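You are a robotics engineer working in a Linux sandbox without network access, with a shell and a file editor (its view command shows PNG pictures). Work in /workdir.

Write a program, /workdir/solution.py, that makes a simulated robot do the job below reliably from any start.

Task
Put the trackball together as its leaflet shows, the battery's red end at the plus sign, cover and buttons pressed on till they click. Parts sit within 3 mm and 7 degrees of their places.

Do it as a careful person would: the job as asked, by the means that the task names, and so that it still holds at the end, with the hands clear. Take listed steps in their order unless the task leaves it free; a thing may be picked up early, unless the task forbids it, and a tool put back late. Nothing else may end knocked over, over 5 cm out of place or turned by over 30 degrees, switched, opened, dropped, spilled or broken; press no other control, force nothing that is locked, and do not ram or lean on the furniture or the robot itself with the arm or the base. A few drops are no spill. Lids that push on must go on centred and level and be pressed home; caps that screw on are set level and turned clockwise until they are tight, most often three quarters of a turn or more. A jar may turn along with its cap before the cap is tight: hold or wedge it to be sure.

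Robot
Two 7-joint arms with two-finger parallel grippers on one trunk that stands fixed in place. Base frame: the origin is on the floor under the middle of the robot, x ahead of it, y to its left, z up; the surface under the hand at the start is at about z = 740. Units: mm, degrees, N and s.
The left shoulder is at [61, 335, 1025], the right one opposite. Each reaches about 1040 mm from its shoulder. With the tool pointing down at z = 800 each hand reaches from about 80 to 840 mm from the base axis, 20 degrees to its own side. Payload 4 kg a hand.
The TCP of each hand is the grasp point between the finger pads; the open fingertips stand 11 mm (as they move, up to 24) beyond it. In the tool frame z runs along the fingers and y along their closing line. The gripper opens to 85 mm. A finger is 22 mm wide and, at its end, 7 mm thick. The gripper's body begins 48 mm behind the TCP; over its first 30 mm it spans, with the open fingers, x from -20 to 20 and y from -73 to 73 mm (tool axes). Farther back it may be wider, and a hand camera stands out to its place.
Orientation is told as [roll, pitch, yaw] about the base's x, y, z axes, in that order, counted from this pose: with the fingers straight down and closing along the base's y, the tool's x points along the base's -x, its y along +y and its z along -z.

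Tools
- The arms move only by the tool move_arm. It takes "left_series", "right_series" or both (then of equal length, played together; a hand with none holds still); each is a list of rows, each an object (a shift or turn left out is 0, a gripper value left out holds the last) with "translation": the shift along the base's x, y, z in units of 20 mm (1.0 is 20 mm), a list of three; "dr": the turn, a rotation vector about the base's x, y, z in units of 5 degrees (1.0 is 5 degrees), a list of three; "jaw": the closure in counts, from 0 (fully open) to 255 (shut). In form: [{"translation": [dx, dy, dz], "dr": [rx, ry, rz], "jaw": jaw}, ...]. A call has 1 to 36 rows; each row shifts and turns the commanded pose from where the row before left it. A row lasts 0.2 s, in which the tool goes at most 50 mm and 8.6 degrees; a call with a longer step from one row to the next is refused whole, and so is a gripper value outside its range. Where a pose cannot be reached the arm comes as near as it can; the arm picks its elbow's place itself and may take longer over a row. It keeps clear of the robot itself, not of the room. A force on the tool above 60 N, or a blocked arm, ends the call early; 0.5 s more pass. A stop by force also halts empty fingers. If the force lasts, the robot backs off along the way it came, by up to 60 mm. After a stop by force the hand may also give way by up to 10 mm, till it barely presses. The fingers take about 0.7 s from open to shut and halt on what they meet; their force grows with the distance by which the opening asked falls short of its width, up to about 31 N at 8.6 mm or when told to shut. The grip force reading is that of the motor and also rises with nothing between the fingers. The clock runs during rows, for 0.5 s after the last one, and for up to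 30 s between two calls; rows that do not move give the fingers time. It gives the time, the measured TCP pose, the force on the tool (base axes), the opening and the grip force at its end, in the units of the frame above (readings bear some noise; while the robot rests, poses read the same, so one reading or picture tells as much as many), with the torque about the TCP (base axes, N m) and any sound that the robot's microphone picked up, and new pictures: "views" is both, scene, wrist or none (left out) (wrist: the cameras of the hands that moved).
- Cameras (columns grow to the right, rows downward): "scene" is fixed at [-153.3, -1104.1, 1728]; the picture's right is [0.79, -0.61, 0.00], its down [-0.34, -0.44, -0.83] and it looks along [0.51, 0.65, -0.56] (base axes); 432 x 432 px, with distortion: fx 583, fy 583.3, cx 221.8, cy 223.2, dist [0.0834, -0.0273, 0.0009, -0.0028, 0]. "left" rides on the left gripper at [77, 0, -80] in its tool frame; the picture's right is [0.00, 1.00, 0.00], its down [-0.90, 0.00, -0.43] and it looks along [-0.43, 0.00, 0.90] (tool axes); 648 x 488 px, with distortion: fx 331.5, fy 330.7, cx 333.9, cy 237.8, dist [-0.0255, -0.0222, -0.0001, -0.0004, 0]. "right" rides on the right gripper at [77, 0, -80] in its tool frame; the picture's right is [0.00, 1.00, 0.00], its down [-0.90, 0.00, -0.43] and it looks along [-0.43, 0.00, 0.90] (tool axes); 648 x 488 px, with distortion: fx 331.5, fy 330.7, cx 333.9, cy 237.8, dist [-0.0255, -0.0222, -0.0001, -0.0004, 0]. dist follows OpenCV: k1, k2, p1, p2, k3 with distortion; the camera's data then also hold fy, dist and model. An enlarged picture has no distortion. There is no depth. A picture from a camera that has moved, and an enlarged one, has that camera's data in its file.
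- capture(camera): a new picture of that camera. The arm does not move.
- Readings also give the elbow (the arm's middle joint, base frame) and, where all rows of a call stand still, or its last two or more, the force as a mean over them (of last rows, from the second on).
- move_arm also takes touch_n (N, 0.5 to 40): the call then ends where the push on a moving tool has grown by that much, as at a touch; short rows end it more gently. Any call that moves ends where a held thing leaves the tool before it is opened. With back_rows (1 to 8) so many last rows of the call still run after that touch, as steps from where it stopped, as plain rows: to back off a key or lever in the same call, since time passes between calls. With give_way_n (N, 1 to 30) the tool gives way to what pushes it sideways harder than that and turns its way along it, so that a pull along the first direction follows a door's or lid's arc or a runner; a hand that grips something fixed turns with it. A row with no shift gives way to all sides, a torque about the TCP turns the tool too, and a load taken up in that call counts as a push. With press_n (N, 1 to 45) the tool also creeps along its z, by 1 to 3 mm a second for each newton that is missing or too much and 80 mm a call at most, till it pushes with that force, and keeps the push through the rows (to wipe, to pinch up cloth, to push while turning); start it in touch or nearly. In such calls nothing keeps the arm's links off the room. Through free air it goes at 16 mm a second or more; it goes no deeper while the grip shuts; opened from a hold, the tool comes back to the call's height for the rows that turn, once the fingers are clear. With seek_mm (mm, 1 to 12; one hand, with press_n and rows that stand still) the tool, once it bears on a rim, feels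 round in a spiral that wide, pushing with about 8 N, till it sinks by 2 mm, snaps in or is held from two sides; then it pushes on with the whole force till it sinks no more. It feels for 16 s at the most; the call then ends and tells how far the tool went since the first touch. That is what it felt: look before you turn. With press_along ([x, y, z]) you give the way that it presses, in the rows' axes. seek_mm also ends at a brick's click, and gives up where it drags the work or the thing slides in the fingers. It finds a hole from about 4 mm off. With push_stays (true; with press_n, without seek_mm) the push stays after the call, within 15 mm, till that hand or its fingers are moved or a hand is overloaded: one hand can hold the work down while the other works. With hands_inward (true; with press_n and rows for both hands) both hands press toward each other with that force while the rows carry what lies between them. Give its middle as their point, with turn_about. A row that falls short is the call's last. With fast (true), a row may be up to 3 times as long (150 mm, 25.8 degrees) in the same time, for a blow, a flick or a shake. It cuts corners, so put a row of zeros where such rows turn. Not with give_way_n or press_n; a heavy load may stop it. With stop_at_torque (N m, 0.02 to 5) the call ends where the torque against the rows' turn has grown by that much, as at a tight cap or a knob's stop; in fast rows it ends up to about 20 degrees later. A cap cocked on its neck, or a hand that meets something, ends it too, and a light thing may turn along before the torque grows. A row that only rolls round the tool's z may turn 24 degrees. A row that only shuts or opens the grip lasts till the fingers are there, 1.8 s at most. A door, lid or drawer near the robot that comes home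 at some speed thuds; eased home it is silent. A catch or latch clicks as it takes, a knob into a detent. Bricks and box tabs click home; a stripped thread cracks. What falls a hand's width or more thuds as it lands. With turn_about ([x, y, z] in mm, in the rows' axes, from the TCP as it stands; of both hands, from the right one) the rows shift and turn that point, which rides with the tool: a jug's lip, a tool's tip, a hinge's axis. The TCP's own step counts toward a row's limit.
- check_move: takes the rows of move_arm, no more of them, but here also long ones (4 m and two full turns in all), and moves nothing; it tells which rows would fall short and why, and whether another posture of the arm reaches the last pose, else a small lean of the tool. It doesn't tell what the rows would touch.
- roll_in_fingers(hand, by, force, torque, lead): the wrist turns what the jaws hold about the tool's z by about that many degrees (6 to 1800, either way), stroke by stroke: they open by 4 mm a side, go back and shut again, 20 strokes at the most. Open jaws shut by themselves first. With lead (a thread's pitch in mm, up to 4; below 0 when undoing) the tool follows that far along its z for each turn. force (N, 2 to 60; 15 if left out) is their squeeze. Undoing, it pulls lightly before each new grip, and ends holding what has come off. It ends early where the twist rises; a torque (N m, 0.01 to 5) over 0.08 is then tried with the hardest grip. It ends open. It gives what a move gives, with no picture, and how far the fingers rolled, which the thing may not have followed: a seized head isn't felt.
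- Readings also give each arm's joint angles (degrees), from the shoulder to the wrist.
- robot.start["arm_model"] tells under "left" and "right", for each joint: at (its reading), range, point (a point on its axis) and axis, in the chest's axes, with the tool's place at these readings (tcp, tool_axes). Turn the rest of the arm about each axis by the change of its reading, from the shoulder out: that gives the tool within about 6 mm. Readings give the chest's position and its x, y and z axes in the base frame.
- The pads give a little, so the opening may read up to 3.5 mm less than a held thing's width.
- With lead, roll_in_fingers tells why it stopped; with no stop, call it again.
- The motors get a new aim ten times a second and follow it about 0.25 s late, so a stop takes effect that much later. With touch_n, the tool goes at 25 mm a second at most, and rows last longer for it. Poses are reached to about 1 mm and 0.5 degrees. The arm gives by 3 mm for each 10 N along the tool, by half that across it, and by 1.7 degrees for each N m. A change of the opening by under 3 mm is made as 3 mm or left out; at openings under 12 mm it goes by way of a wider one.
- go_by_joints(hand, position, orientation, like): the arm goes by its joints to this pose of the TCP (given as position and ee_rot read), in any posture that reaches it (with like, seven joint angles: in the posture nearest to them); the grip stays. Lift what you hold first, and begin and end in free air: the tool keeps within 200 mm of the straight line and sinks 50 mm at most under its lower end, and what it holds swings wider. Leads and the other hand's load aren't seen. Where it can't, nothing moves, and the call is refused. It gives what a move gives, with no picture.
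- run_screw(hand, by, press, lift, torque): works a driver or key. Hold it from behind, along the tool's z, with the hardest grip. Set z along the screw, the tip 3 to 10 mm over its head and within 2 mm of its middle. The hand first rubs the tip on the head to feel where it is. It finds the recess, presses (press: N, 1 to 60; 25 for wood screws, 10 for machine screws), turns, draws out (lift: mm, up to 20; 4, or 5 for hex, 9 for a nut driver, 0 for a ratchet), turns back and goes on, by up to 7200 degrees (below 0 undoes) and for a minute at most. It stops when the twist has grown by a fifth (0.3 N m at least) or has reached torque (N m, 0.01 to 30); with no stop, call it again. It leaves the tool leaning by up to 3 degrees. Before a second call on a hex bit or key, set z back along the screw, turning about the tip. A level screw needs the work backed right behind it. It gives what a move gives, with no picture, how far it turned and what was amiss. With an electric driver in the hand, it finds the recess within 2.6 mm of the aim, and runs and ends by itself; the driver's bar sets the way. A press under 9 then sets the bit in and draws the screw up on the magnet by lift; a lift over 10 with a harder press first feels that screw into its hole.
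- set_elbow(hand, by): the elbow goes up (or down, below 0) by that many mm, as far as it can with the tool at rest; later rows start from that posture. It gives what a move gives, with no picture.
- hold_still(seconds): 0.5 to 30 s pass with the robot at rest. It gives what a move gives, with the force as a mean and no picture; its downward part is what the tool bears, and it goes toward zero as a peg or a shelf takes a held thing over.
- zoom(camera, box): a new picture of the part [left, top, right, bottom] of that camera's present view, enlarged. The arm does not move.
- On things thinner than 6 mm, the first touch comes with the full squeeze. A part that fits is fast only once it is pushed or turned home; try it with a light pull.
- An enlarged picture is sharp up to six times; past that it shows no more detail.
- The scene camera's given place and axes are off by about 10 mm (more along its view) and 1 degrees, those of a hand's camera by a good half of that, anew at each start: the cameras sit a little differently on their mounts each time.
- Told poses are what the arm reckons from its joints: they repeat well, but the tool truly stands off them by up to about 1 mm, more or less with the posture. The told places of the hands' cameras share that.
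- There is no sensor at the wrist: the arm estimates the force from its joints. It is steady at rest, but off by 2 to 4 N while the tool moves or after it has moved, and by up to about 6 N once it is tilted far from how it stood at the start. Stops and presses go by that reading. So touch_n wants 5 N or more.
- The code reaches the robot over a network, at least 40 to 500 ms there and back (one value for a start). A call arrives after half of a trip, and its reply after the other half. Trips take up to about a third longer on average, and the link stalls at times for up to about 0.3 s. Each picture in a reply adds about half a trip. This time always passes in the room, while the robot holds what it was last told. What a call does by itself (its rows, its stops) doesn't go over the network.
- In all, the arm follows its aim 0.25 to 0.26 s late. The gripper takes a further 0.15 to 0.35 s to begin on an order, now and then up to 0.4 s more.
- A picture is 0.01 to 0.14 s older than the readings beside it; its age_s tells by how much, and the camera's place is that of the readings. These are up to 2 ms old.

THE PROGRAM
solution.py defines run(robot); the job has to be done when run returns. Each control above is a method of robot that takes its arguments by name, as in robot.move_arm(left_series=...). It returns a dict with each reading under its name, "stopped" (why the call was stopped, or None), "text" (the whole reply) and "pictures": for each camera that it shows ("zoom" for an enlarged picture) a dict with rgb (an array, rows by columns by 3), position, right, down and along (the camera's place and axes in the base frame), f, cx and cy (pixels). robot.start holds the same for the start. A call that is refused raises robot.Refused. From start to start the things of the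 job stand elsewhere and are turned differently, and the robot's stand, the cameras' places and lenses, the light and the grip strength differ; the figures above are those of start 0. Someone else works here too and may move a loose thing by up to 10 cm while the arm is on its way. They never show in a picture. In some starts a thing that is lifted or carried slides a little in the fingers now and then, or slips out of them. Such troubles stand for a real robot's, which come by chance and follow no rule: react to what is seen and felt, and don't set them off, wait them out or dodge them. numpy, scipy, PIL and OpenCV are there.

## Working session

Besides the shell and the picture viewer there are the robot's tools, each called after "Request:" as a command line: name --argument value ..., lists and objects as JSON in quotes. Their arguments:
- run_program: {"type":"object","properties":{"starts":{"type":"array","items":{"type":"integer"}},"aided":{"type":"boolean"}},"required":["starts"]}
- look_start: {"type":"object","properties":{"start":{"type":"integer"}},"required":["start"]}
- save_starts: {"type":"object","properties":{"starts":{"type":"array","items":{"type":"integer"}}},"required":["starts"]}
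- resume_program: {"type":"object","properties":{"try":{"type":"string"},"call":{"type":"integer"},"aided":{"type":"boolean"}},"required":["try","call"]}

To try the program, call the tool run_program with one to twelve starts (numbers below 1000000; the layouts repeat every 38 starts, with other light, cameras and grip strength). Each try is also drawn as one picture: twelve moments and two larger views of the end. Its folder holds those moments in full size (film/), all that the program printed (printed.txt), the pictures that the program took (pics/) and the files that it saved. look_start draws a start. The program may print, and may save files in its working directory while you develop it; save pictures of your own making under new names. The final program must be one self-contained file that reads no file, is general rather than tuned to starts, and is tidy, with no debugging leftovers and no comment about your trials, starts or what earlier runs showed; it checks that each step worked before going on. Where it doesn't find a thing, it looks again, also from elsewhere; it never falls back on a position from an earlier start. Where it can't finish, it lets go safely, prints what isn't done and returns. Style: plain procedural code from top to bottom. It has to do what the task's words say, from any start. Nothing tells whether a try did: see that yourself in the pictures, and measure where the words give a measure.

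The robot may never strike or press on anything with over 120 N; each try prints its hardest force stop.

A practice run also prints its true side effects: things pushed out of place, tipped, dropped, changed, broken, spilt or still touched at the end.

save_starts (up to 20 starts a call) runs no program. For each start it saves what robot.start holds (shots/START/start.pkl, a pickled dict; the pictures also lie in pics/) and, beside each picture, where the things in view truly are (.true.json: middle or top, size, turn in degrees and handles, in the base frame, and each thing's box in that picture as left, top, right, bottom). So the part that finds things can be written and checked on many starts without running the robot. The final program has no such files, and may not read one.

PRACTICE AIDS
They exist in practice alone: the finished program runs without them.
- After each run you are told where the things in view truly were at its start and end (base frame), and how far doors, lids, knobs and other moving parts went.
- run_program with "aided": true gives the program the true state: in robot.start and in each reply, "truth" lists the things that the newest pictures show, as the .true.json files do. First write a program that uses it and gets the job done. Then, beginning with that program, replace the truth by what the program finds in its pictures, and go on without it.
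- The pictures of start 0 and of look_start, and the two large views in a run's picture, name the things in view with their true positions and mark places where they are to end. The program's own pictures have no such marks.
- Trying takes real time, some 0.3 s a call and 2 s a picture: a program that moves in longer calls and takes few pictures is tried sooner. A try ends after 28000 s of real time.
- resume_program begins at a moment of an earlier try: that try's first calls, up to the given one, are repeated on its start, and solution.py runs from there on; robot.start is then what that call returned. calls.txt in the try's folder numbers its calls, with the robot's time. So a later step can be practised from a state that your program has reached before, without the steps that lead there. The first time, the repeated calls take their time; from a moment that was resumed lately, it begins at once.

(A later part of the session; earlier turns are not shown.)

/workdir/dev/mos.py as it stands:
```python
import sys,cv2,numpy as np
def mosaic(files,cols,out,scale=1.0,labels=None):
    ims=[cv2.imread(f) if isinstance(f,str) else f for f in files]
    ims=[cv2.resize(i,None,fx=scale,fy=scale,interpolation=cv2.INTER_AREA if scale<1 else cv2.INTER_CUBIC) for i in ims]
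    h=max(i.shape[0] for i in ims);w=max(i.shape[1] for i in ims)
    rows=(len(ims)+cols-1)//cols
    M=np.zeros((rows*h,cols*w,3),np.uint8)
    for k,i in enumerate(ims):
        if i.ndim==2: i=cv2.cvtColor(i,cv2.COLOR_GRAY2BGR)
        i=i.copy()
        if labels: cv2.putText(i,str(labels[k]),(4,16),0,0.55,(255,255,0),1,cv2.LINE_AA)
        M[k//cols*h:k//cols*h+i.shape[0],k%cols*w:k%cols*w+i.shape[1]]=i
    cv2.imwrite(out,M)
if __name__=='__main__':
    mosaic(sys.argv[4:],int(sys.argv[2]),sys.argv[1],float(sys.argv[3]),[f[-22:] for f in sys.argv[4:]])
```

```bash
cd /workdir/dev && cat e_find.py f_plan.py
```

```text
# ---------------------------------------------------------------------------
# Finding things on the table
# ---------------------------------------------------------------------------

CELL, MAP_CORNER, MAP_SIZE = 2.0, np.array([320.0, -560.0]), (300, 560)

# For each kind of thing: its colour, the height of its coloured top, that top's outline, and a hole in it.
LOOKS = {"base": ("dark", 8, rounded(128, 136, 15), None),
         "sensor": ("green", 2, rounded(44, 24), rounded(18, 24)),
         "battery": ("blue", 9, rounded(36, 14), None),
         "cup": ("pale", 10, circle(26), circle(12)),
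         "cover": ("teal", 18, rounded(78, 38, 8), None),
         "button": ("orange", 20, rounded(52, 20, 5), None),
         "ball": ("red", 24, circle(22), None)}

# The ways in which each kind of thing can rest on the table, about the middle of its coloured top.
HALF_TURN = turn(z=180)
ON_SIDE = shift(0, 15.5, 10) @ turn(x=90)
RESTS = {"base": [turn(z=angle) for angle in (0, 90, 180, 270)],
         "sensor": [shift()],
         "battery": [shift(7, 0, 7), HALF_TURN @ shift(7, 0, 7)],
         "cup": [shift(), shift(z=16) @ turn(x=180)],
         "cover": [shift()],
         "button": [shift(), shift(z=7), ON_SIDE, HALF_TURN @ ON_SIDE, shift(z=22) @ turn(x=180)],
         "ball": [shift(z=22)]}


def ramp(values, low, high):
    return np.clip((values - low) / (high - low), 0, 1)


def colours_of(view):
    """For each colour, how much each pixel has it. The table's wood sets the white balance."""
    if "colours" not in view:
        smooth = cv2.GaussianBlur(view["rgb"].astype(np.float32), (0, 0), 1.0)
        red, green, blue = np.moveaxis(np.log(smooth + 8), 2, 0)
        u, v = red - green, blue - green
        wood = (abs(u - 0.24) < 0.12) & (abs(v + 0.52) < 0.16) & (green > 4.2)
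        if wood.mean() > 0.05:
            u, v = u - np.median(u[wood]) + 0.24, v - np.median(v[wood]) - 0.52
        neutral = ramp(v - 0.5 * u, -0.58, -0.4) * ramp(abs(u - 0.1), 0.45, 0.3)
        view["colours"] = {"red": ramp(u, 0.9, 1.3) * ramp(v, -0.8, -0.6),
                           "orange": ramp(u - v, 1.2, 1.6) * ramp(v, -0.55, -0.75),
                           "teal": ramp(u, -0.1, -0.4) * ramp(v, -0.45, -0.3),
                           "green": ramp(u, 0.05, -0.25) * ramp(v, -0.2, -0.4),
                           "blue": ramp(v - u, -0.1, 0.2) * ramp(v, -0.15, 0.05),
                           "pale": neutral * ramp(green, 3.8, 4.3), "dark": neutral * ramp(green, 4.8, 4.4),
                           "wood": ramp(np.hypot(u - 0.24, 0.7 * (v + 0.5)), 0.15, 0.07)}
    return view["colours"]


def from_above(job, view, image, height):
    """An image of a view laid onto the table's map at a height, and the cells that the view shows."""
    hidden = np.zeros(image.shape[:2], np.uint8)
    to_camera = inverse(camera_pose(view, job["mounts"]))
    for piece in finger_shape(round(view["width"])):
        corners = project(view, apply(to_camera @ view["tool"], piece["corners"]))
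        cv2.fillConvexPoly(hidden, cv2.convexHull(corners.astype(np.int32)), 1)
    cells = np.stack([*np.meshgrid(*map(np.arange, MAP_SIZE), indexing="ij"), np.zeros(MAP_SIZE)], axis=-1)
    local = apply(to_camera, cells * CELL + [*MAP_CORNER, TABLE + height])
    pixels = project(view, local)
    shown = in_picture(view, pixels) & (local[..., 2] > 30) & (sample(cv2.dilate(hidden, np.ones((9, 9))), pixels) == 0)
    return sample(image.astype(np.float32), pixels), shown


def colour_map(job, views, colour, height):
    layers_seen = [from_above(job, view, colours_of(view)[colour], height) for view in views]
    total = sum(values * shown for values, shown in layers_seen)
    return (total / np.maximum(sum(shown * 1.0 for _, shown in layers_seen), 1)).astype(np.float32)


def stamp(outline, angle, radius):
    """A turned outline, filled, on a square of map cells."""
    image = np.zeros((2 * radius + 1,) * 2, np.uint8)
    corners = apply(turn(z=angle), layers((outline, 0)))[:, 1::-1] / CELL + radius
    return cv2.fillConvexPoly(image, (corners * 16).astype(np.int32), 1, shift=4)


def best_matches(image, kernels, count, apart):
    """The best places of turned kernels on a map: (response, pose on the table) for each."""
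    responses = np.array([cv2.filter2D(image, -1, kernel, borderType=cv2.BORDER_CONSTANT) for kernel in kernels.values()])
    best, matches = responses.max(axis=0), []
    for _ in range(count):
        row, column = np.unravel_index(best.argmax(), best.shape)
        angle = list(kernels)[responses[:, row, column].argmax()]
        matches.append((float(best[row, column]), shift(*(MAP_CORNER + [row * CELL, column * CELL]), TABLE) @ turn(z=angle)))
        cv2.circle(best, (int(column), int(row)), round(apart / CELL), -1.0, -1)
    return matches


def patches_like(job, kind, views):
    """Where the views show a patch with the colour and outline of a kind of thing."""
    colour, height, outline, hole = LOOKS[kind]
    radius, kernels = round(np.linalg.norm(outline, axis=1).max() / CELL) + 8, {}
    for angle in [0] if kind in ("cup", "ball") else range(0, 180, 10):
        whole = stamp(outline, angle, radius)
        inside = whole if hole is None else whole * (1 - stamp(hole, angle, radius))
        around = cv2.dilate(whole, np.ones((3, 3)), iterations=5) - whole
        kernels[angle] = (inside / inside.sum() - around / around.sum()).astype(np.float32)
    matches = best_matches(colour_map(job, views, colour, height), kernels, 8, 0.9 * np.ptp(outline[:, 1]))
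    return [(response, pose) for response, pose in matches if response > max(0.15, 0.4 * matches[0][0])]


def find_leaflet(job, views):
    """The pose of the leaflet's foot, where pale card begins behind the bare table."""
    strips = [rounded(12, 400, 0, x) for x in (6, -6)]
    kernels = {angle: (stamp(strips[0], angle, 102) - 1.0 * stamp(strips[1], angle, 102)).astype(np.float32) / 1200
               for angle in range(-12, 13, 3)}
    response, pose = best_matches(colour_map(job, views, "pale", 2), kernels, 1, 1)[0]
    return pose if response > 0.15 else None


def refine(job, pieces, pose, views, sigma, reaches, others=()):
    """Lays a shape onto the views. Gives its pose, and the share and number of outline points that lie on edges."""
    terms = []
    for view in views:
        camera = camera_pose(view, job["mounts"])
        if in_picture(view, project(view, apply(inverse(camera), pose[:3, 3])), -60):
            terms.append((view, pieces, lambda step, camera=camera: (camera, nudge(pose, step)),
                          placed(finger_shape(round(view["width"])), view["tool"]) + list(others)))
    if not terms:
        return pose, 0.0, 0
    step, _, counts = fit(terms, np.zeros(6), sigma, reaches)
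    return nudge(pose, step), counts[:, 1].sum() / max(counts[:, 0].sum(), 1), counts[:, 1].sum()


def candidates(job, kind, pieces, views):
    """The poses at which the views show a kind of thing, the most convincing first."""
    found = []
    loose = 0.01 if kind == "base" else 1.0
    for response, patch in patches_like(job, kind, views):
        if np.all(abs(apply(inverse(job["leaflet"]), patch[:3, 3])[:2] - [150, 0]) < [150, 210]):
            continue
        fits = []
        for rest in RESTS[kind]:
            pose = refine(job, pieces, patch @ rest, views, [6, 6, loose, loose, loose, 8], [8, 5])[0]
            fits.append(refine(job, pieces, pose, views, [3, 3, 3 * loose, 6 * loose, 6 * loose, 5], [3, 2, 1.5, 1.5]))
        pose, share, count = max(fits, key=lambda result: result[1])
        note("  candidate", kind, pose[:3, 3], share, count, response) if share > 0.5 else None
        if share > 0.55 and count >= 20:
            found.append((share * math.sqrt(response), pose))
    poses = []
    for _, pose in sorted(found, key=lambda candidate: -candidate[0]):
        if all(norm(middle_of(kind, pose) - middle_of(kind, other)) > 17 for other in poses):
            poses.append(pose)
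    return poses


def middle_of(kind, pose):
    return apply(pose, solids_of(SHAPES[kind])[0]["corners"].mean(axis=0))


def lowest(pieces, pose):
    return min(apply(pose, piece["corners"])[:, 2].min() for piece in solids_of(pieces))


def plain(kind, pose):
    """The pose without the turns that make no difference to a ball or a battery."""
    if kind == "ball":
        return shift(*pose[:3, 3])
    if kind == "battery":
        return shift(*pose[:3, 3]) @ turn(z=heading(pose)) @ turn(y=-math.degrees(math.asin(np.clip(pose[2, 0], -1, 1))))
    return pose


def settled(kind, pose, slack=3.0):
    """The pose set level, if it nearly is, and onto the table, if it is within the slack of it."""
    pose = plain(kind, pose)
    axis = max(np.vstack([pose[:3, :3].T, -pose[:3, :3].T]), key=lambda direction: direction[2])
    if axis[2] > math.cos(math.radians(3 * slack)):
        middle = middle_of(kind, pose)
        pose = shift(*middle) @ turn(*np.degrees(np.cross(axis, [0, 0, 1]))) @ shift(*-middle) @ pose
    height = lowest(SHAPES[kind], pose) - TABLE - (0.8 if kind == "ball" else 0.0)
    return raised(pose, -height) if height < slack else pose


def assembly(job):
    """The base with the parts that are fitted to it."""
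    return SHAPES["base"] + [piece for kind, pose in job["fitted"] for piece in placed(SHAPES[kind], pose)]


def surroundings(job, but=None):
    """The solids of all known things, but for one loose part."""
    pieces = placed(assembly(job), job["base"]) + placed(SHAPES["leaflet"], job["leaflet"])
    for part in job["loose"]:
        if part is not but:
            pieces += placed(SHAPES[part["kind"]], part["pose"])
        if part["kind"] == "battery" and 2 < part["pose"][2, 3] - TABLE - 7 < 6.5:
            pieces += placed(CRADLE, part["pose"])
    return solids_of(pieces)


def map_clutter(job, views):
    """For each cell of the table's map, how far it is from anything but bare wood and the known things."""
    bare = np.zeros(MAP_SIZE, np.uint8)
    for view in views:
        wood, shown = from_above(job, view, colours_of(view)["wood"], 0.0)
        bare |= shown & (wood > 0.5)
    bare = cv2.morphologyEx(bare, cv2.MORPH_OPEN, np.ones((3, 3)))
    for pieces, pose in [(SHAPES["base"], job["base"])] + [(SHAPES[part["kind"]], part["pose"]) for part in job["loose"]]:
        corners = np.vstack([apply(pose, piece["corners"]) for piece in solids_of(pieces)])
        outline = cv2.convexHull(((corners[:, :2] - MAP_CORNER) / CELL)[:, ::-1].round().astype(np.int32))
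        cv2.polylines(cv2.fillConvexPoly(bare, outline, 1), [outline], True, 1, 5)
    bare = cv2.morphologyEx(bare, cv2.MORPH_CLOSE, np.ones((4, 4)))
    return cv2.distanceTransform(bare, cv2.DIST_L2, 5) * CELL


def room_at(job, points):
    cells = np.clip(((points[:, :2] - MAP_CORNER) / CELL).round().astype(int), 0, np.array(MAP_SIZE) - 1)
    return job["room"][cells[:, 0], cells[:, 1]]


# ---------------------------------------------------------------------------
# Choosing how to take a part
# ---------------------------------------------------------------------------

# Where a part can be pinched: the point between the pads, the turn of their closing line from the part's y,
# the width, how far the tips may reach past the point (best first), and the cost of choosing this pinch.
PINCHES = {"sensor": [((0, 0, 7), 0, 24, (3.0, 2.0), 0)],
           "battery": [((x, 0, 0), angle, 14, (4.0, 3.0, 2.3, 1.6), abs(x) / 20) for x in (0, 5, -5) for angle in (0, 180)],
           "cup": [((0, 0, 9), 0, 52, (5.0, 3.0), 0)],
           "cover": [((x, 0, 20), 0, 38, (9.0, 5.0), abs(x) / 12) for x in (0, 14, -14)] + [((0, 0, 20), 90, 78, (9.0, 5.0), 2)],
           "button": [((0, 0, 15.5), 90, 52, (5.0, 3.0), 0)] + [((x, 0, 15.5), 0, 20, (5.0, 3.0), 0.3 + abs(x) / 15) for x in (0, 12, -12)],
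           "ball": [((0, 0, 0), 0, 44, (6.0,), 0)]}
MAY_FALL = {"sensor": 6.0, "ball": 4.0}  # how far above its seat a part may be let go
HOVER = 46.0


@functools.lru_cache(maxsize=None)
def grips_of(kind):
    """All grips of a kind of part: the tool's poses in the part's frame, their widths and their costs."""
    leans = [0, 5, 10, 15, 20, *range(27, 180, 7)] if kind != "ball" else [0, 5, 10, 15, 20, 27, 34]
    grips = [(shift(*point) @ turn(z=angle) @ turn(y=lean) @ DOWN @ shift(aside, 0, bite - fingertip(width)), width,
              cost + 0.25 * (bites[0] - bite) * 4 / bites[0] + (aside / 8) ** 2)
             for point, angle, width, bites, cost in PINCHES[kind] for lean in {*leans, *(-lean for lean in leans)}
             for aside in (0, 3, -3, 6, -6) for bite in bites]
    return tuple(np.array(column) for column in zip(*grips))


def same_poses(kind, poses):
    return np.array([pose @ turn(z=360 * k / SYMMETRY[kind]) for pose in poses for k in range(SYMMETRY[kind])])


def depth_outside(points, piece, reach):
    """Roughly the least distance of the points from a solid, or the reach if it is more."""
    low, high = piece["corners"].min(axis=0) - reach, piece["corners"].max(axis=0) + reach
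    near = points[np.all((points > low) & (points < high), axis=1)]
    return (near @ piece["planes"][:, :3].T + piece["planes"][:, 3]).max(axis=1).min(initial=reach)


def cloud_of(pieces):
    return np.vstack([np.vstack([piece["edges"][:, :3], piece["corners"]]) for piece in solids_of(pieces)])


def clearance(pieces, tool, solids, reach=8.0):
    """The gap between a shape that rides on the tool and the solids around it."""
    points = apply(tool, cloud_of(pieces))
    low, high = points.min(axis=0) - reach, points.max(axis=0) + reach
    near = [piece for piece in solids if np.all(piece["corners"].max(axis=0) > low) and np.all(piece["corners"].min(axis=0) < high)]
    corners = apply(inverse(tool), np.vstack([np.zeros((0, 3))] + [piece["corners"] for piece in near]))
    return min([depth_outside(points, piece, reach) for piece in near]
               + [depth_outside(corners, piece, reach) for piece in solids_of(pieces)])


def stance_costs(hand, tools, widths):
    """How awkward each tool pose is for an arm; endless where it is out of reach or too near the table."""
    flat = tools.reshape(-1, 4, 4)
    costs = np.full(len(flat), np.inf)
    widths = np.broadcast_to(widths, tools.shape[:-2]).ravel()
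    for width in np.unique(widths):
        rows = np.flatnonzero((widths == width) & (flat[:, 2, 2] < -0.45))
        corners = np.vstack([piece["corners"] for piece in hand_shape(width)])
        heights = flat[rows, 2, :3] @ corners.T + flat[rows, 2, 3:] - TABLE
        low = (heights - np.where(corners[:, 2] < -40, 6.0, 0.0)).min(axis=1)
        effort = np.maximum(strain(hand, flat[rows]), strain(hand, raised(flat[rows], HOVER)))
        lean = np.degrees(np.arccos(np.minimum(-flat[rows, 2, 2], 1)))
        cost = 1.2 * effort ** 2 + (lean / 22) ** 2 + 0.4 * np.maximum(3 - low, 0) ** 2
        costs[rows] = np.where((effort < 1) & (low > 1.5), cost, np.inf)
    return costs.reshape(tools.shape[:-2])


def crowding(job, tool, width, solids):
    """The cost of the fingers' nearness to other things at a tool pose; endless where they would touch."""
    gap = min(clearance(hand_shape(min(width + 5, 85)), tool, solids, 5.0), clearance(finger_shape(width)[:2], tool, solids, 5.0))
    if gap < 0.3:
        return np.inf
    points = apply(tool, cloud_of(finger_shape(min(width + 8, 85))))
    points = points[points[:, 2] < TABLE + 38]
    return 2.5 * ((5 - gap) / 5) ** 2 + 5 * np.sum(room_at(job, points) < 2) / max(len(points), 50)


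def best_stance(job, tools, costs, width, solids):
    """The cheapest of the tool poses, as (cost, index)."""
    best = (np.inf, 0)
    for k in np.argsort(costs):
        if costs[k] >= best[0]:
            break
        best = min(best, (costs[k] + crowding(job, tools[k], width, solids), k))
    return best


def plan_move(job, part, goals, fall=0.0):
    """The best hand and grip to bring a loose part to one of the goals, or None."""
    kind = part["kind"]
    grips, widths, grip_costs = grips_of(kind)
    starts, ends = same_poses(kind, [part["pose"]]), same_poses(kind, goals)
    picks, places = starts[None] @ grips[:, None], raised(ends, fall)[None] @ grips[:, None]
    solids = surroundings(job, part)
    options = []
    for hand in SIDE:
        pick_costs, place_costs = stance_costs(hand, picks, widths[:, None]), stance_costs(hand, places, widths[:, None])
        for failed_hand, failed in job["failed grips"]:
            alike = (np.linalg.norm(picks[..., :3, 3] - failed[:3, 3], axis=-1) < 8) & (abs(picks[..., :3, 1] @ failed[:3, 1]) > 0.95)
            pick_costs += alike * (1.0 + (hand == failed_hand) + (picks[..., :3, 0] @ failed[:3, 0] > 0.99))
        least = grip_costs + pick_costs.min(axis=1) + place_costs.min(axis=1)
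        options += [(least[g], hand, g, pick_costs[g], place_costs[g]) for g in np.flatnonzero(np.isfinite(least))]
    best = None
    for tried, (least, hand, g, pick_costs, place_costs) in enumerate(sorted(options, key=lambda option: option[0])):
        if best and (least > best["cost"] or tried > 400):
            break
        pick_cost, start = best_stance(job, picks[g], pick_costs, widths[g], solids)
        if pick_cost < np.inf:
            place_cost, end = best_stance(job, places[g], place_costs, widths[g], solids)
            cost = grip_costs[g] + pick_cost + place_cost
            if cost < (best["cost"] if best else np.inf):
                best = {"cost": cost, "part": part, "hand": hand, "grip": grips[g], "width": widths[g],
                        "start": starts[start], "goal": ends[end]}
    return best


def free_spots(job, part, count):
    """Places on the table where a part can be set down and taken again, handiest first."""
    spots = np.array([[x, y, TABLE] for x in range(400, 720, 10) for y in range(-320, 330, 10)], float)
    room = room_at(job, spots)
    for piece in surroundings(job, part):
        outline = cv2.convexHull(piece["corners"][:, :2].astype(np.float32))
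        room = np.minimum(room, [-cv2.pointPolygonTest(outline, spot[:2], True) for spot in spots])
    need = np.linalg.norm(cloud_of(SHAPES[part["kind"]])[:, :2], axis=1).max() + 8
    stretch = np.hypot(spots[:, 0] - 60, abs(spots[:, 1]) + 330)
    merit = np.minimum(room, need + 25) - 0.4 * np.maximum(stretch - 690, 0)
    chosen = []
    for k in np.argsort(-merit):
        if room[k] > need and len(chosen) < count and all(norm(spots[k] - other) > 60 for other in chosen):
            chosen.append(spots[k])
    return chosen


def plan_detour(job, part, goals):
    """A move to a free spot from which the part can be brought to one of the goals, or None."""
    kind, best = part["kind"], None
    for spot in free_spots(job, part, 4):
        for rest in WAYSIDE_RESTS[kind]:
            for angle in range(0, 360, 45):
                pose = shift(*spot) @ turn(z=angle) @ rest
                first = plan_move(job, part, [pose])
                there = dict(part, pose=pose)
                second = first and plan_move(dict(job, loose=[there if other is part else other for other in job["loose"]]),
                                             there, goals, MAY_FALL.get(kind, 0.0))
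                if second and (not best or first["cost"] + second["cost"] < best["cost"]):
                    best = dict(first, cost=first["cost"] + second["cost"], detour=True)
        if best:
            break
    return best


WAYSIDE_RESTS = {"sensor": [shift()], "battery": [shift(z=7)], "cup": [shift()], "cover": [shift()],
                 "button": [shift(), ON_SIDE], "ball": [shift(z=22)]}
```

```bash
cd /workdir/dev && cat g_job.py z_notes.py mk.py dbg.py
```

```text
# ---------------------------------------------------------------------------
# Looking over the table
# ---------------------------------------------------------------------------

ORDER = ["sensor", "battery", "cup", "cover", "button", "button", "ball"]

# Tool poses for the left hand (x, y, z, yaw, pitch), mirrored for the right: two rounds of looks from different places.
ROUNDS = [[(580, 300, 990, 25, 8), (620, 130, 960, 10, 6), (560, -40, 980, 0, 3)],
          [(500, 360, 960, 30, 0), (480, 160, 950, 15, 0), (470, -30, 950, 0, 0), (640, 60, 930, 20, -8), (690, 240, 950, 10, -5)]]


def parking(hand):
    return tool_at(380, 470 * SIDE[hand], 1050, 55 * SIDE[hand])


def travel(job, hand, goal, load=(), width=None, but=None):
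    """Takes a hand to a pose, over everything that is known to stand in the way. Tells whether it arrived."""
    other = "left" if hand == "right" else "right"
    if hand != job["working"] and job["working"] == other:
        park(job, other)
    job["working"] = hand
    start = tool_pose(job, hand)
    solids = surroundings(job, but) if job["base"] is not None else []
    pieces = hand_shape(round(max(opening(job, hand), width or 0))) + list(load)
    floor = max(start[2, 3], goal[2, 3])
    if not load and norm(start[:2, 3] - goal[:2, 3]) > 110:
        floor = max(floor, TABLE + 135)
    for height in floor + np.arange(0, 200, 12):
        first, last = raised(start, height - start[2, 3]), raised(goal, height - goal[2, 3])
        across = way_round(hand, first, last, job["readings"][hand + "_joint angles"][6], 25.0 if load else 35.0)
        if all(clearance(pieces, drawn_in(hand, tool), solids) > 5 for tool in across[:-1]):
            break
    rise = path_between(start, first, 0, 30.0) if height > start[2, 3] + 1 else []
    sink = path_between(last, goal, 0, 25.0) if height > goal[2, 3] + 1 else []
    reply = follow(job, hand, [drawn_in(hand, tool) for tool in (rise + across + sink)[:-1]] + [goal], width)
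    miss = step_between(tool_pose(job, hand), goal)
    note("  MISS", hand, miss, reply["stopped"], job["readings"][hand + "_joint angles"]) if norm(miss) > 4 else None
    return not reply["stopped"] and norm(miss) < 8


def park(job, hand):
    travel(job, hand, parking(hand), width=85)
    job["working"] = None


def unfold_arms(job):
    """Brings both arms to their parking places, elbows up and wrists unwound."""
    for hand in SIDE:
        tool = parking(hand)
        yaw, pitch, roll = angles_of(tool)
        try:
            command(job, "go_by_joints", hand=hand, position=tool[:3, 3].tolist(), orientation=[roll, pitch, yaw],
                    like=postures(hand, tool[None])[0][0].tolist())
        except job["robot"].Refused:
            note("  go_by_joints refused", hand)
            park(job, hand)


def look_round(job, hand, stations):
    views = []
    for x, y, z, yaw, pitch in stations:
        travel(job, hand, tool_at(x, y * SIDE[hand], z, yaw * SIDE[hand], pitch), width=85)
        views.append(look(job, hand))
    return views


def mount_from_pads(views):
    """A first idea of how a camera sits on its hand, from where it sees the finger pads."""
    terms = []
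    for view in views:
        pads, links = visible_pads(round(view["width"], 1))
        terms.append((view, pads, lambda mount: (nudge(CAMERA_ON_TOOL, mount), shift()), links))
    return fit(terms, np.zeros(6), [5, 5, 8, 0.3, 0.3, 0.3], [14, 12, 8, 5, 5])[0]


def calibrate(job, hand, views):
    """Finds how a camera sits on its hand, by looking at the base from several sides. Tells whether the looks agree."""
    base, side = job["base"], SIDE[hand]
    azimuth = math.degrees(math.atan2(base[1, 3] - 330 * side, base[0, 3] - 60))
    views = list(views)
    for yaw in (30, 90, 150, 210):
        tools = [aimed_at(raised(base, 14)[:3, 3], 215, azimuth + side * yaw, pitch) for pitch in (0, -10, 10, -20, 20, -30)]
        tools = [tool for tool in tools if strain(hand, [tool])[0] < 0.9 and clearance(hand_shape(85), tool, surroundings(job), 20) > 15]
        if tools and travel(job, hand, tools[0], width=85):
            views.append(look(job, hand))
    terms = [(view, SHAPES["base"], lambda p, view=view: (view["tool"] @ nudge(CAMERA_ON_TOOL, p[:6]), nudge(base, np.r_[p[6:8], 0, 0, 0, p[8]])),
              placed(finger_shape(85), view["tool"])) for view in views]
    params, _, counts = fit(terms, np.r_[job["mounts"][hand], 0, 0, 0], [5, 5, 5, 1, 1, 1, 5, 5, 3], [8, 6, 4, 4, 2, 2, 1, 1, 1])
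    shares = [on_edge / points for points, on_edge in counts if points > 80]
    note("calibrate", hand, params, shares)
    agreed = len(shares) >= 2 and min(shares) > 0.5
    if agreed:
        job["mounts"][hand] = params[:6]
    return agreed


def survey(job, thorough=False):
    """Looks over the table with both hands and notes where things are. Tells whether it found the base."""
    views = []
    for hand in sorted(SIDE, key=lambda hand: hand != job["working"]):
        own = look_round(job, hand, ROUNDS[0] + ROUNDS[1] * thorough)
        if hand not in job["calibrated"]:
            job["mounts"][hand] = mount_from_pads(own)
        views += own
    job["leaflet"] = find_leaflet(job, views)
    bases = candidates(job, "base", assembly(job), views)
    if not bases:
        return False
    job["base"] = bases[0]
    for hand in sorted(set(SIDE) - job["calibrated"], key=lambda hand: hand != job["working"]):
        if not calibrate(job, hand, [view for view in views if view["hand"] == hand]):
            return False
        job["calibrated"].add(hand)
    job["base"] = refine(job, assembly(job), job["base"], views, [5, 5, 0.01, 0.01, 0.01, 3], [5, 3, 1.5])[0]
    job["loose"] = []
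    for kind in SEATS:
        fitted = [middle_of(kind, job["base"] @ pose) for other, pose in job["fitted"] if other == kind]
        if len(fitted) < ORDER.count(kind):
            poses = [pose for pose in candidates(job, kind, SHAPES[kind], views)
                     if all(norm(middle_of(kind, pose) - middle) > 15 for middle in fitted)]
            job["loose"] += [{"kind": kind, "pose": settled(kind, pose, 4.0)} for pose in poses[:ORDER.count(kind) - len(fitted)]]
    job["room"] = map_clutter(job, views)
    note_state(job)
    return True


# ---------------------------------------------------------------------------
# Taking a part
# ---------------------------------------------------------------------------


def backed_off(tool, by):
    """The pose from which the fingers come down on either side of a part, this much higher."""
    closing = tool[:3, 1]
    way = np.array([0, 0, 1]) - closing * closing[2]
    return shift(*(way * by / way[2])) @ tool


def side_view(job, hand, hover, width, but):
    """A pose near the hovering one, from which the camera sees the same place at another angle."""
    solids = surroundings(job, but)
    for x, y in [(-60, 0), (-35, 50), (-35, -50), (0, 60), (0, -60), (35, 45), (35, -45), (60, 0)]:
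        tool = shift(*(turn(z=angles_of(hover)[0] + 180)[:3, :3] @ [x, y, 30])) @ hover
        if strain(hand, [tool])[0] < 0.9 and clearance(hand_shape(width), tool, solids, 12) > 10:
            return tool
    return drawn_in(hand, raised(hover, 60))


def track(job, part, views):
    """Measures a loose part again, near where it was. Tells whether it is there."""
    kind, others = part["kind"], surroundings(job, part)
    pose = refine(job, SHAPES[kind], part["pose"], views, [4, 4, 2, 3, 3, 6], [7, 5, 3], others)[0]
    pose, share, count = refine(job, SHAPES[kind], pose, views, [3, 3, 3, 6, 6, 4], [2.5] * 3 if kind == "ball" else [2, 1.5, 1, 1], others)
    note("  track", kind, len(views), step_between(part["pose"], plain(kind, pose)), share, count)
    if share < 0.5 or count < 15:
        return False
    pose = settled(kind, pose, 2.0)
    part["pose"] = plain(kind, refine(job, SHAPES[kind], pose, views, [2, 2, 0.01, 0.01, 0.01, 2], [2.5] if kind == "ball" else [1.5, 1], others)[0])
    return True


def roomy_opening(job, tool, width, solids):
    """The widest opening, up to 7 mm a side more than the part, that leaves the fingers clear."""
    least = min(clearance(finger_shape(min(width + 5, 85)), tool, solids), 3.0)
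    for extra in (14, 11, 8):
        if clearance(finger_shape(min(width + extra, 85)), tool, solids) >= least - 0.01:
            return min(width + extra, 85)
    return min(width + 5, 85)


def holding(job, plan):
    return -5.5 < opening(job, plan["hand"]) - plan["width"] < 2.0


def pick(job, plan):
    """Takes a part as planned and lifts it. Gives its pose in the tool's frame, or None."""
    part, hand, width = plan["part"], plan["hand"], plan["width"]
    kind = part["kind"]
    grip = inverse(part["pose"]) @ plan["start"] @ plan["grip"]
    hover = backed_off(part["pose"] @ grip, HOVER)
    wide = roomy_opening(job, part["pose"] @ grip, width, surroundings(job, part))
    travel(job, hand, side_view(job, hand, hover, wide, part), width=wide)
    views = [look(job, hand, middle_of(kind, part["pose"]), 70)]
    if not track(job, part, views):
        return None
    travel(job, hand, backed_off(part["pose"] @ grip, HOVER), but=part)
    views.append(look(job, hand, middle_of(kind, part["pose"]), 50))
    if not track(job, dict(part), views[1:]) or not track(job, part, views):
        return None
    tool = part["pose"] @ grip
    note("  pick at", part["pose"][:3, 3], heading(part["pose"]), "open", wide)
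    move_to(job, hand, backed_off(tool, 20), touch_n=10)
    reply = move_to(job, hand, tool, 10.0, touch_n=10)
    miss = step_between(tool, tool_pose(job, hand))
    note("  down", miss, reply["stopped"])
    if norm(miss[:3]) < 3.0:
        set_fingers(job, hand, 0)
        note("  closed", opening(job, hand))
        if holding(job, plan):
            held = shift(*(inverse(tool_pose(job, hand)) @ tool)[:3, 3] * [1, 0, 1]) @ inverse(plan["grip"])
            move_to(job, hand, backed_off(tool, HOVER), 12.0)
            return held if holding(job, plan) else None
        set_fingers(job, hand, wide)
    job["failed grips"].append((hand, tool))
    move_to(job, hand, backed_off(tool, HOVER))
    return None


# ---------------------------------------------------------------------------
# Fitting a part
# ---------------------------------------------------------------------------


def measure_held(job, kind, held, view):
    """The pose of the held part in the tool's frame, as a picture shows it."""
    camera = nudge(CAMERA_ON_TOOL, job["mounts"][view["hand"]])
    fingers = finger_shape(round(view["width"]))
    term = (view, SHAPES[kind], lambda step: (camera, nudge(held, step)), fingers)
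    step, _, counts = fit([term], np.zeros(6), [2, 1, 0.7, 1, 3, 1.5], [2.5] * 3 if kind == "ball" else [4, 2.5, 1.5, 1, 1])
    note("  held", step, counts[0])
    return nudge(held, step)


def measure_base(job, view, others):
    pose, share, count = refine(job, assembly(job), job["base"], [view], [3, 3, 0.3, 0.1, 0.1, 2], [6, 4, 2, 1, 1], others)
    note("  base", step_between(job["base"], pose), share, count)
    if share > 0.5 and count > 30:
        job["base"] = shift(*pose[:2, 3], TABLE) @ turn(z=heading(pose))
        return True
    return False


def fit_part(job, plan, held):
    """Brings the held part onto its seat and lets go."""
    kind, hand = plan["part"]["kind"], plan["hand"]
    seat = inverse(job["base"]) @ plan["goal"]
    travel(job, hand, raised(plan["goal"], 40) @ inverse(held), placed(SHAPES[kind], held), but=plan["part"])
    for height in (ENTRY[kind] + 5, ENTRY[kind] + 1):
        view = look(job, hand)
        measure_base(job, view, placed(SHAPES[kind], view["tool"] @ held))
        held = measure_held(job, kind, held, look(job, hand, middle_of(kind, tool_pose(job, hand) @ held), 45))
        tool = job["base"] @ seat @ inverse(held)
        move_to(job, hand, raised(tool, height), 12.0, touch_n=8)
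        note("  hover miss", step_between(raised(tool, height), tool_pose(job, hand)))
    reply = move_to(job, hand, raised(tool, -3), 5.0, touch_n=7)
    note("  placed", step_between(tool, tool_pose(job, hand)), reply["text"])
    look(job, hand)
    if kind in ("cover", "button"):
        reply = command(job, "move_arm", **{hand + "_series": [{}] * 10}, press_n=32, press_along=[0, 0, -1])
        note("  pressed", step_between(tool, tool_pose(job, hand)), reply["text"])
    set_fingers(job, hand, plan["width"] + 5)
    move_to(job, hand, backed_off(tool, 45), 15.0)
    look(job, hand)
    job["loose"] = [part for part in job["loose"] if part is not plan["part"]]
    job["fitted"].append((kind, seat))


ENTRY = {"sensor": 8, "battery": 17, "cup": 10, "cover": 17, "button": 9, "ball": 14}


def run(robot):
    job = {"robot": robot, "readings": dict(robot.start), "working": None, "calibrated": set(),
           "mounts": {hand: np.zeros(6) for hand in SIDE}, "offsets": {hand: np.zeros(6) for hand in SIDE},
           "base": None, "leaflet": None, "loose": [], "fitted": [], "failed grips": []}
    job["biases"] = {hand: make_view(robot.start["pictures"][hand], hand, 0)["tool"][:3, 3] - read_tool(job, hand)[:3, 3] for hand in SIDE}
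    unfold_arms(job)
    survey(job)
    for kind in ORDER:
        for attempt in range(3):
            seats = [seat for seat in SEATS[kind] if not any(other == kind and norm(seat[:3, 3] - pose[:3, 3]) < 9 for other, pose in job["fitted"])]
            plans = [plan_move(job, part, [job["base"] @ seat for seat in seats], MAY_FALL.get(kind, 0)) for part in job["loose"] if part["kind"] == kind]
            plan = min(filter(None, plans), key=lambda plan: plan["cost"], default=None)
            if plan:
                note("PLAN", kind, plan["hand"], plan["width"], angles_of(plan["start"] @ plan["grip"]), angles_of(plan["goal"] @ plan["grip"]), plan["cost"])
                held = pick(job, plan)
                if held is not None:
                    fit_part(job, plan, held)
                    break
            survey(job)
    park(job, job["working"])
    note_end(job)


import pickle
np.set_printoptions(precision=2, suppress=True, linewidth=200)
LOG = {"views": [], "clock": 0.0}
def note(*args):
    print("%6.1f" % LOG["clock"], *[("%.2f" % a if isinstance(a, float) else np.array(a) if isinstance(a, list) else a) for a in args], flush=True)
def note_view(job, view):
    v = {k: view[k] for k in view if k != "rgb"}
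    v.update(rgb=cv2.imencode(".png", view["rgb"])[1], clock=LOG["clock"], mounts={h: m.copy() for h, m in job["mounts"].items()}, base=job["base"],
             fitted=list(job["fitted"]), loose=[dict(p) for p in job["loose"]], leaflet=job["leaflet"], truth=job["readings"].get("truth"))
    with open("views.pkl", "ab") as f: pickle.dump(v, f)
    LOG["views"].append(1)
def note_reply(job, name, arguments, reply):
    LOG["clock"] = reply.get("clock", LOG["clock"])
    extra = {k: v for k, v in reply.items() if "sound" in k}
    if reply.get("stopped") or extra: note("    [%s v%d]" % (name, len(LOG["views"])), reply.get("stopped"), extra)
def note_state(job):
    note("base", job["base"][:3, 3], heading(job["base"]), "leaflet", job["leaflet"][:2, 3], "v%d" % len(LOG["views"]))
    for p in job["loose"]: note("  ", p["kind"], p["pose"][:3, 3], heading(p["pose"]), "up", p["pose"][2, :3])
def note_end(job):
    note("END", [k for k, _ in job["fitted"]])
import sys,re
names=['a_geom','b_shapes','c_see','d_move','e_find','f_plan','g_job']
s=''.join(open(f'/workdir/dev/{n}.py').read().rstrip('\n')+'\n\n\n' for n in names).rstrip('\n')+'\n'
if sys.argv[1:]==['final']: s=''.join(l for l in s.splitlines(True) if not re.match(r'\s*note(_\w+)?\(',l))
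else: s+=open('/workdir/dev/z_notes.py').read()+''.join(open(f'/workdir/dev/{n}.py').read() for n in sys.argv[1:])
compile(s,'solution','exec');open('/workdir/solution.py','w').write(s)
import sys,pickle,os
sys.path.insert(0,'/workdir/dev')
from mos import mosaic
import numpy as np, cv2
np.set_printoptions(precision=2,suppress=True,linewidth=170)
def load(*names):
    g={'__name__':'sol'}
    for n in names: exec(compile(open(f'/workdir/dev/{n}.py').read(),n,'exec'),g)
    return g
def gam(rgb,g=0.6): return (255*(rgb[...,::-1]/255.)**g).astype('uint8').copy()
def overlay(G,view,items,reach=1.0,z=2,crop=True,size=None):
    im=cv2.resize(gam(view['rgb']),None,fx=z,fy=z,interpolation=cv2.INTER_CUBIC);allp=[]
    for camera,pieces,pose,bl in items:
        o=G['outline_in_view'](view,camera,pieces,pose,bl)
        off,w=G['find_edges'](view,o,reach)
        for p,n,d,k,s in zip(o['pixels'],o['normals'],off,w,o['scale']):
            q=(p+0.5)*z-0.5;allp.append(q)
            c=(0,0,255) if k<0.2 else (0,255,0) if abs(d/s)<2*(0.15+0.35/s) else (0,255,255)
            cv2.circle(im,(int(q[0]*8),int(q[1]*8)),9,c,-1,cv2.LINE_AA,3)
    if crop and allp:
        a=np.array(allp);lo=np.maximum(a.min(0)-25,0).astype(int);hi=(a.max(0)+25).astype(int)
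        im=im[lo[1]:hi[1],lo[0]:hi[0]]
    if size:
        k=min(size/im.shape[1],size/im.shape[0]);im=cv2.resize(im,None,fx=k,fy=k,interpolation=cv2.INTER_AREA)
    return im
def orth(G,v,cam,o,ax,ay,xr,yr,s=5,grid=10,g=0.55,gain=None):
    xs=np.arange(xr[0],xr[1],1/s);ys=np.arange(yr[1],yr[0],-1/s)
    X,Y=np.meshgrid(xs,ys)
    P=np.array(o)+X[...,None]*np.array(ax)+Y[...,None]*np.array(ay)
    uv=G['project'](v,G['apply'](G['inverse'](cam),P)).astype('float32')
    im=cv2.remap(gam(v['rgb'],g),uv[...,0],uv[...,1],cv2.INTER_CUBIC)
    if gain: im=np.clip((im.astype(float)-np.percentile(im,1))*gain,0,255).astype('uint8')
    ov=im.copy()
    for x in range(int(np.ceil(xr[0]/grid))*grid,int(xr[1]),grid):
        u=int(round((x-xr[0])*s));cv2.line(ov,(u,0),(u,im.shape[0]),(255,255,0),1);cv2.putText(im,str(x),(u+1,10),0,0.4,(0,255,255),1)
    for y in range(int(np.ceil(yr[0]/grid))*grid,int(yr[1]),grid):
        u=int(round((yr[1]-y)*s));cv2.line(ov,(0,u),(im.shape[1],u),(255,255,0),1);cv2.putText(im,str(y),(0,u-1),0,0.4,(0,255,255),1)
    return cv2.addWeighted(im,0.75,ov,0.25,0)
def wire(G,v,cam,pieces,pose,z=2,g=0.55,gain=None,col=(0,255,0)):
    im=cv2.resize(gam(v['rgb'],g),None,fx=z,fy=z,interpolation=cv2.INTER_CUBIC)
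    if gain: im=np.clip((im.astype(float)-np.percentile(im,1))*gain,0,255).astype('uint8')
    eye=G['apply'](G['inverse'](pose),cam[:3,3]);sol=[p for p in pieces if 'planes' in p]
    for p in pieces:
        e=p['edges'];to=G['unit'](eye-e[:,:3]);f1=(e[:,6:9]*to).sum(1)>0;f2=(e[:,9:]*to).sum(1)>0
        k=(f1!=f2)|(f1&f2&((e[:,6:9]*e[:,9:]).sum(1)<0.93));k&=~G['rays_hit'](sol,e[:,:3]+to*0.3,eye,-0.1)
        for q in G['project'](v,G['apply'](G['inverse'](cam)@pose,e[k,:3])):
            q=(q+0.5)*z-0.5;cv2.circle(im,(int(q[0]*8),int(q[1]*8)),5,col,-1,cv2.LINE_AA,3)
    return im
import json,glob
def pics(run):
    out=[]
    for f in sorted(glob.glob(f'/workdir/runs/{run}*/pics/*.png')):
        j=json.load(open(f[:-4]+'.json'));j['rgb']=cv2.imread(f)[...,::-1].copy();j['name']=os.path.basename(f)[:-4];out.append(j)
    return out
def loadlog(path):
    L,T=pickle.load(open(path,'rb'))
    bias={v['hand']:v['tool'][:3,3]-v['read'][:3,3] for v in L if v['tag']=='start'}
    for v in L: v['rgb']=cv2.imdecode(v['rgb'],1);v['tool'][:3,3]-=bias[v['hand']]
    return L,T
```

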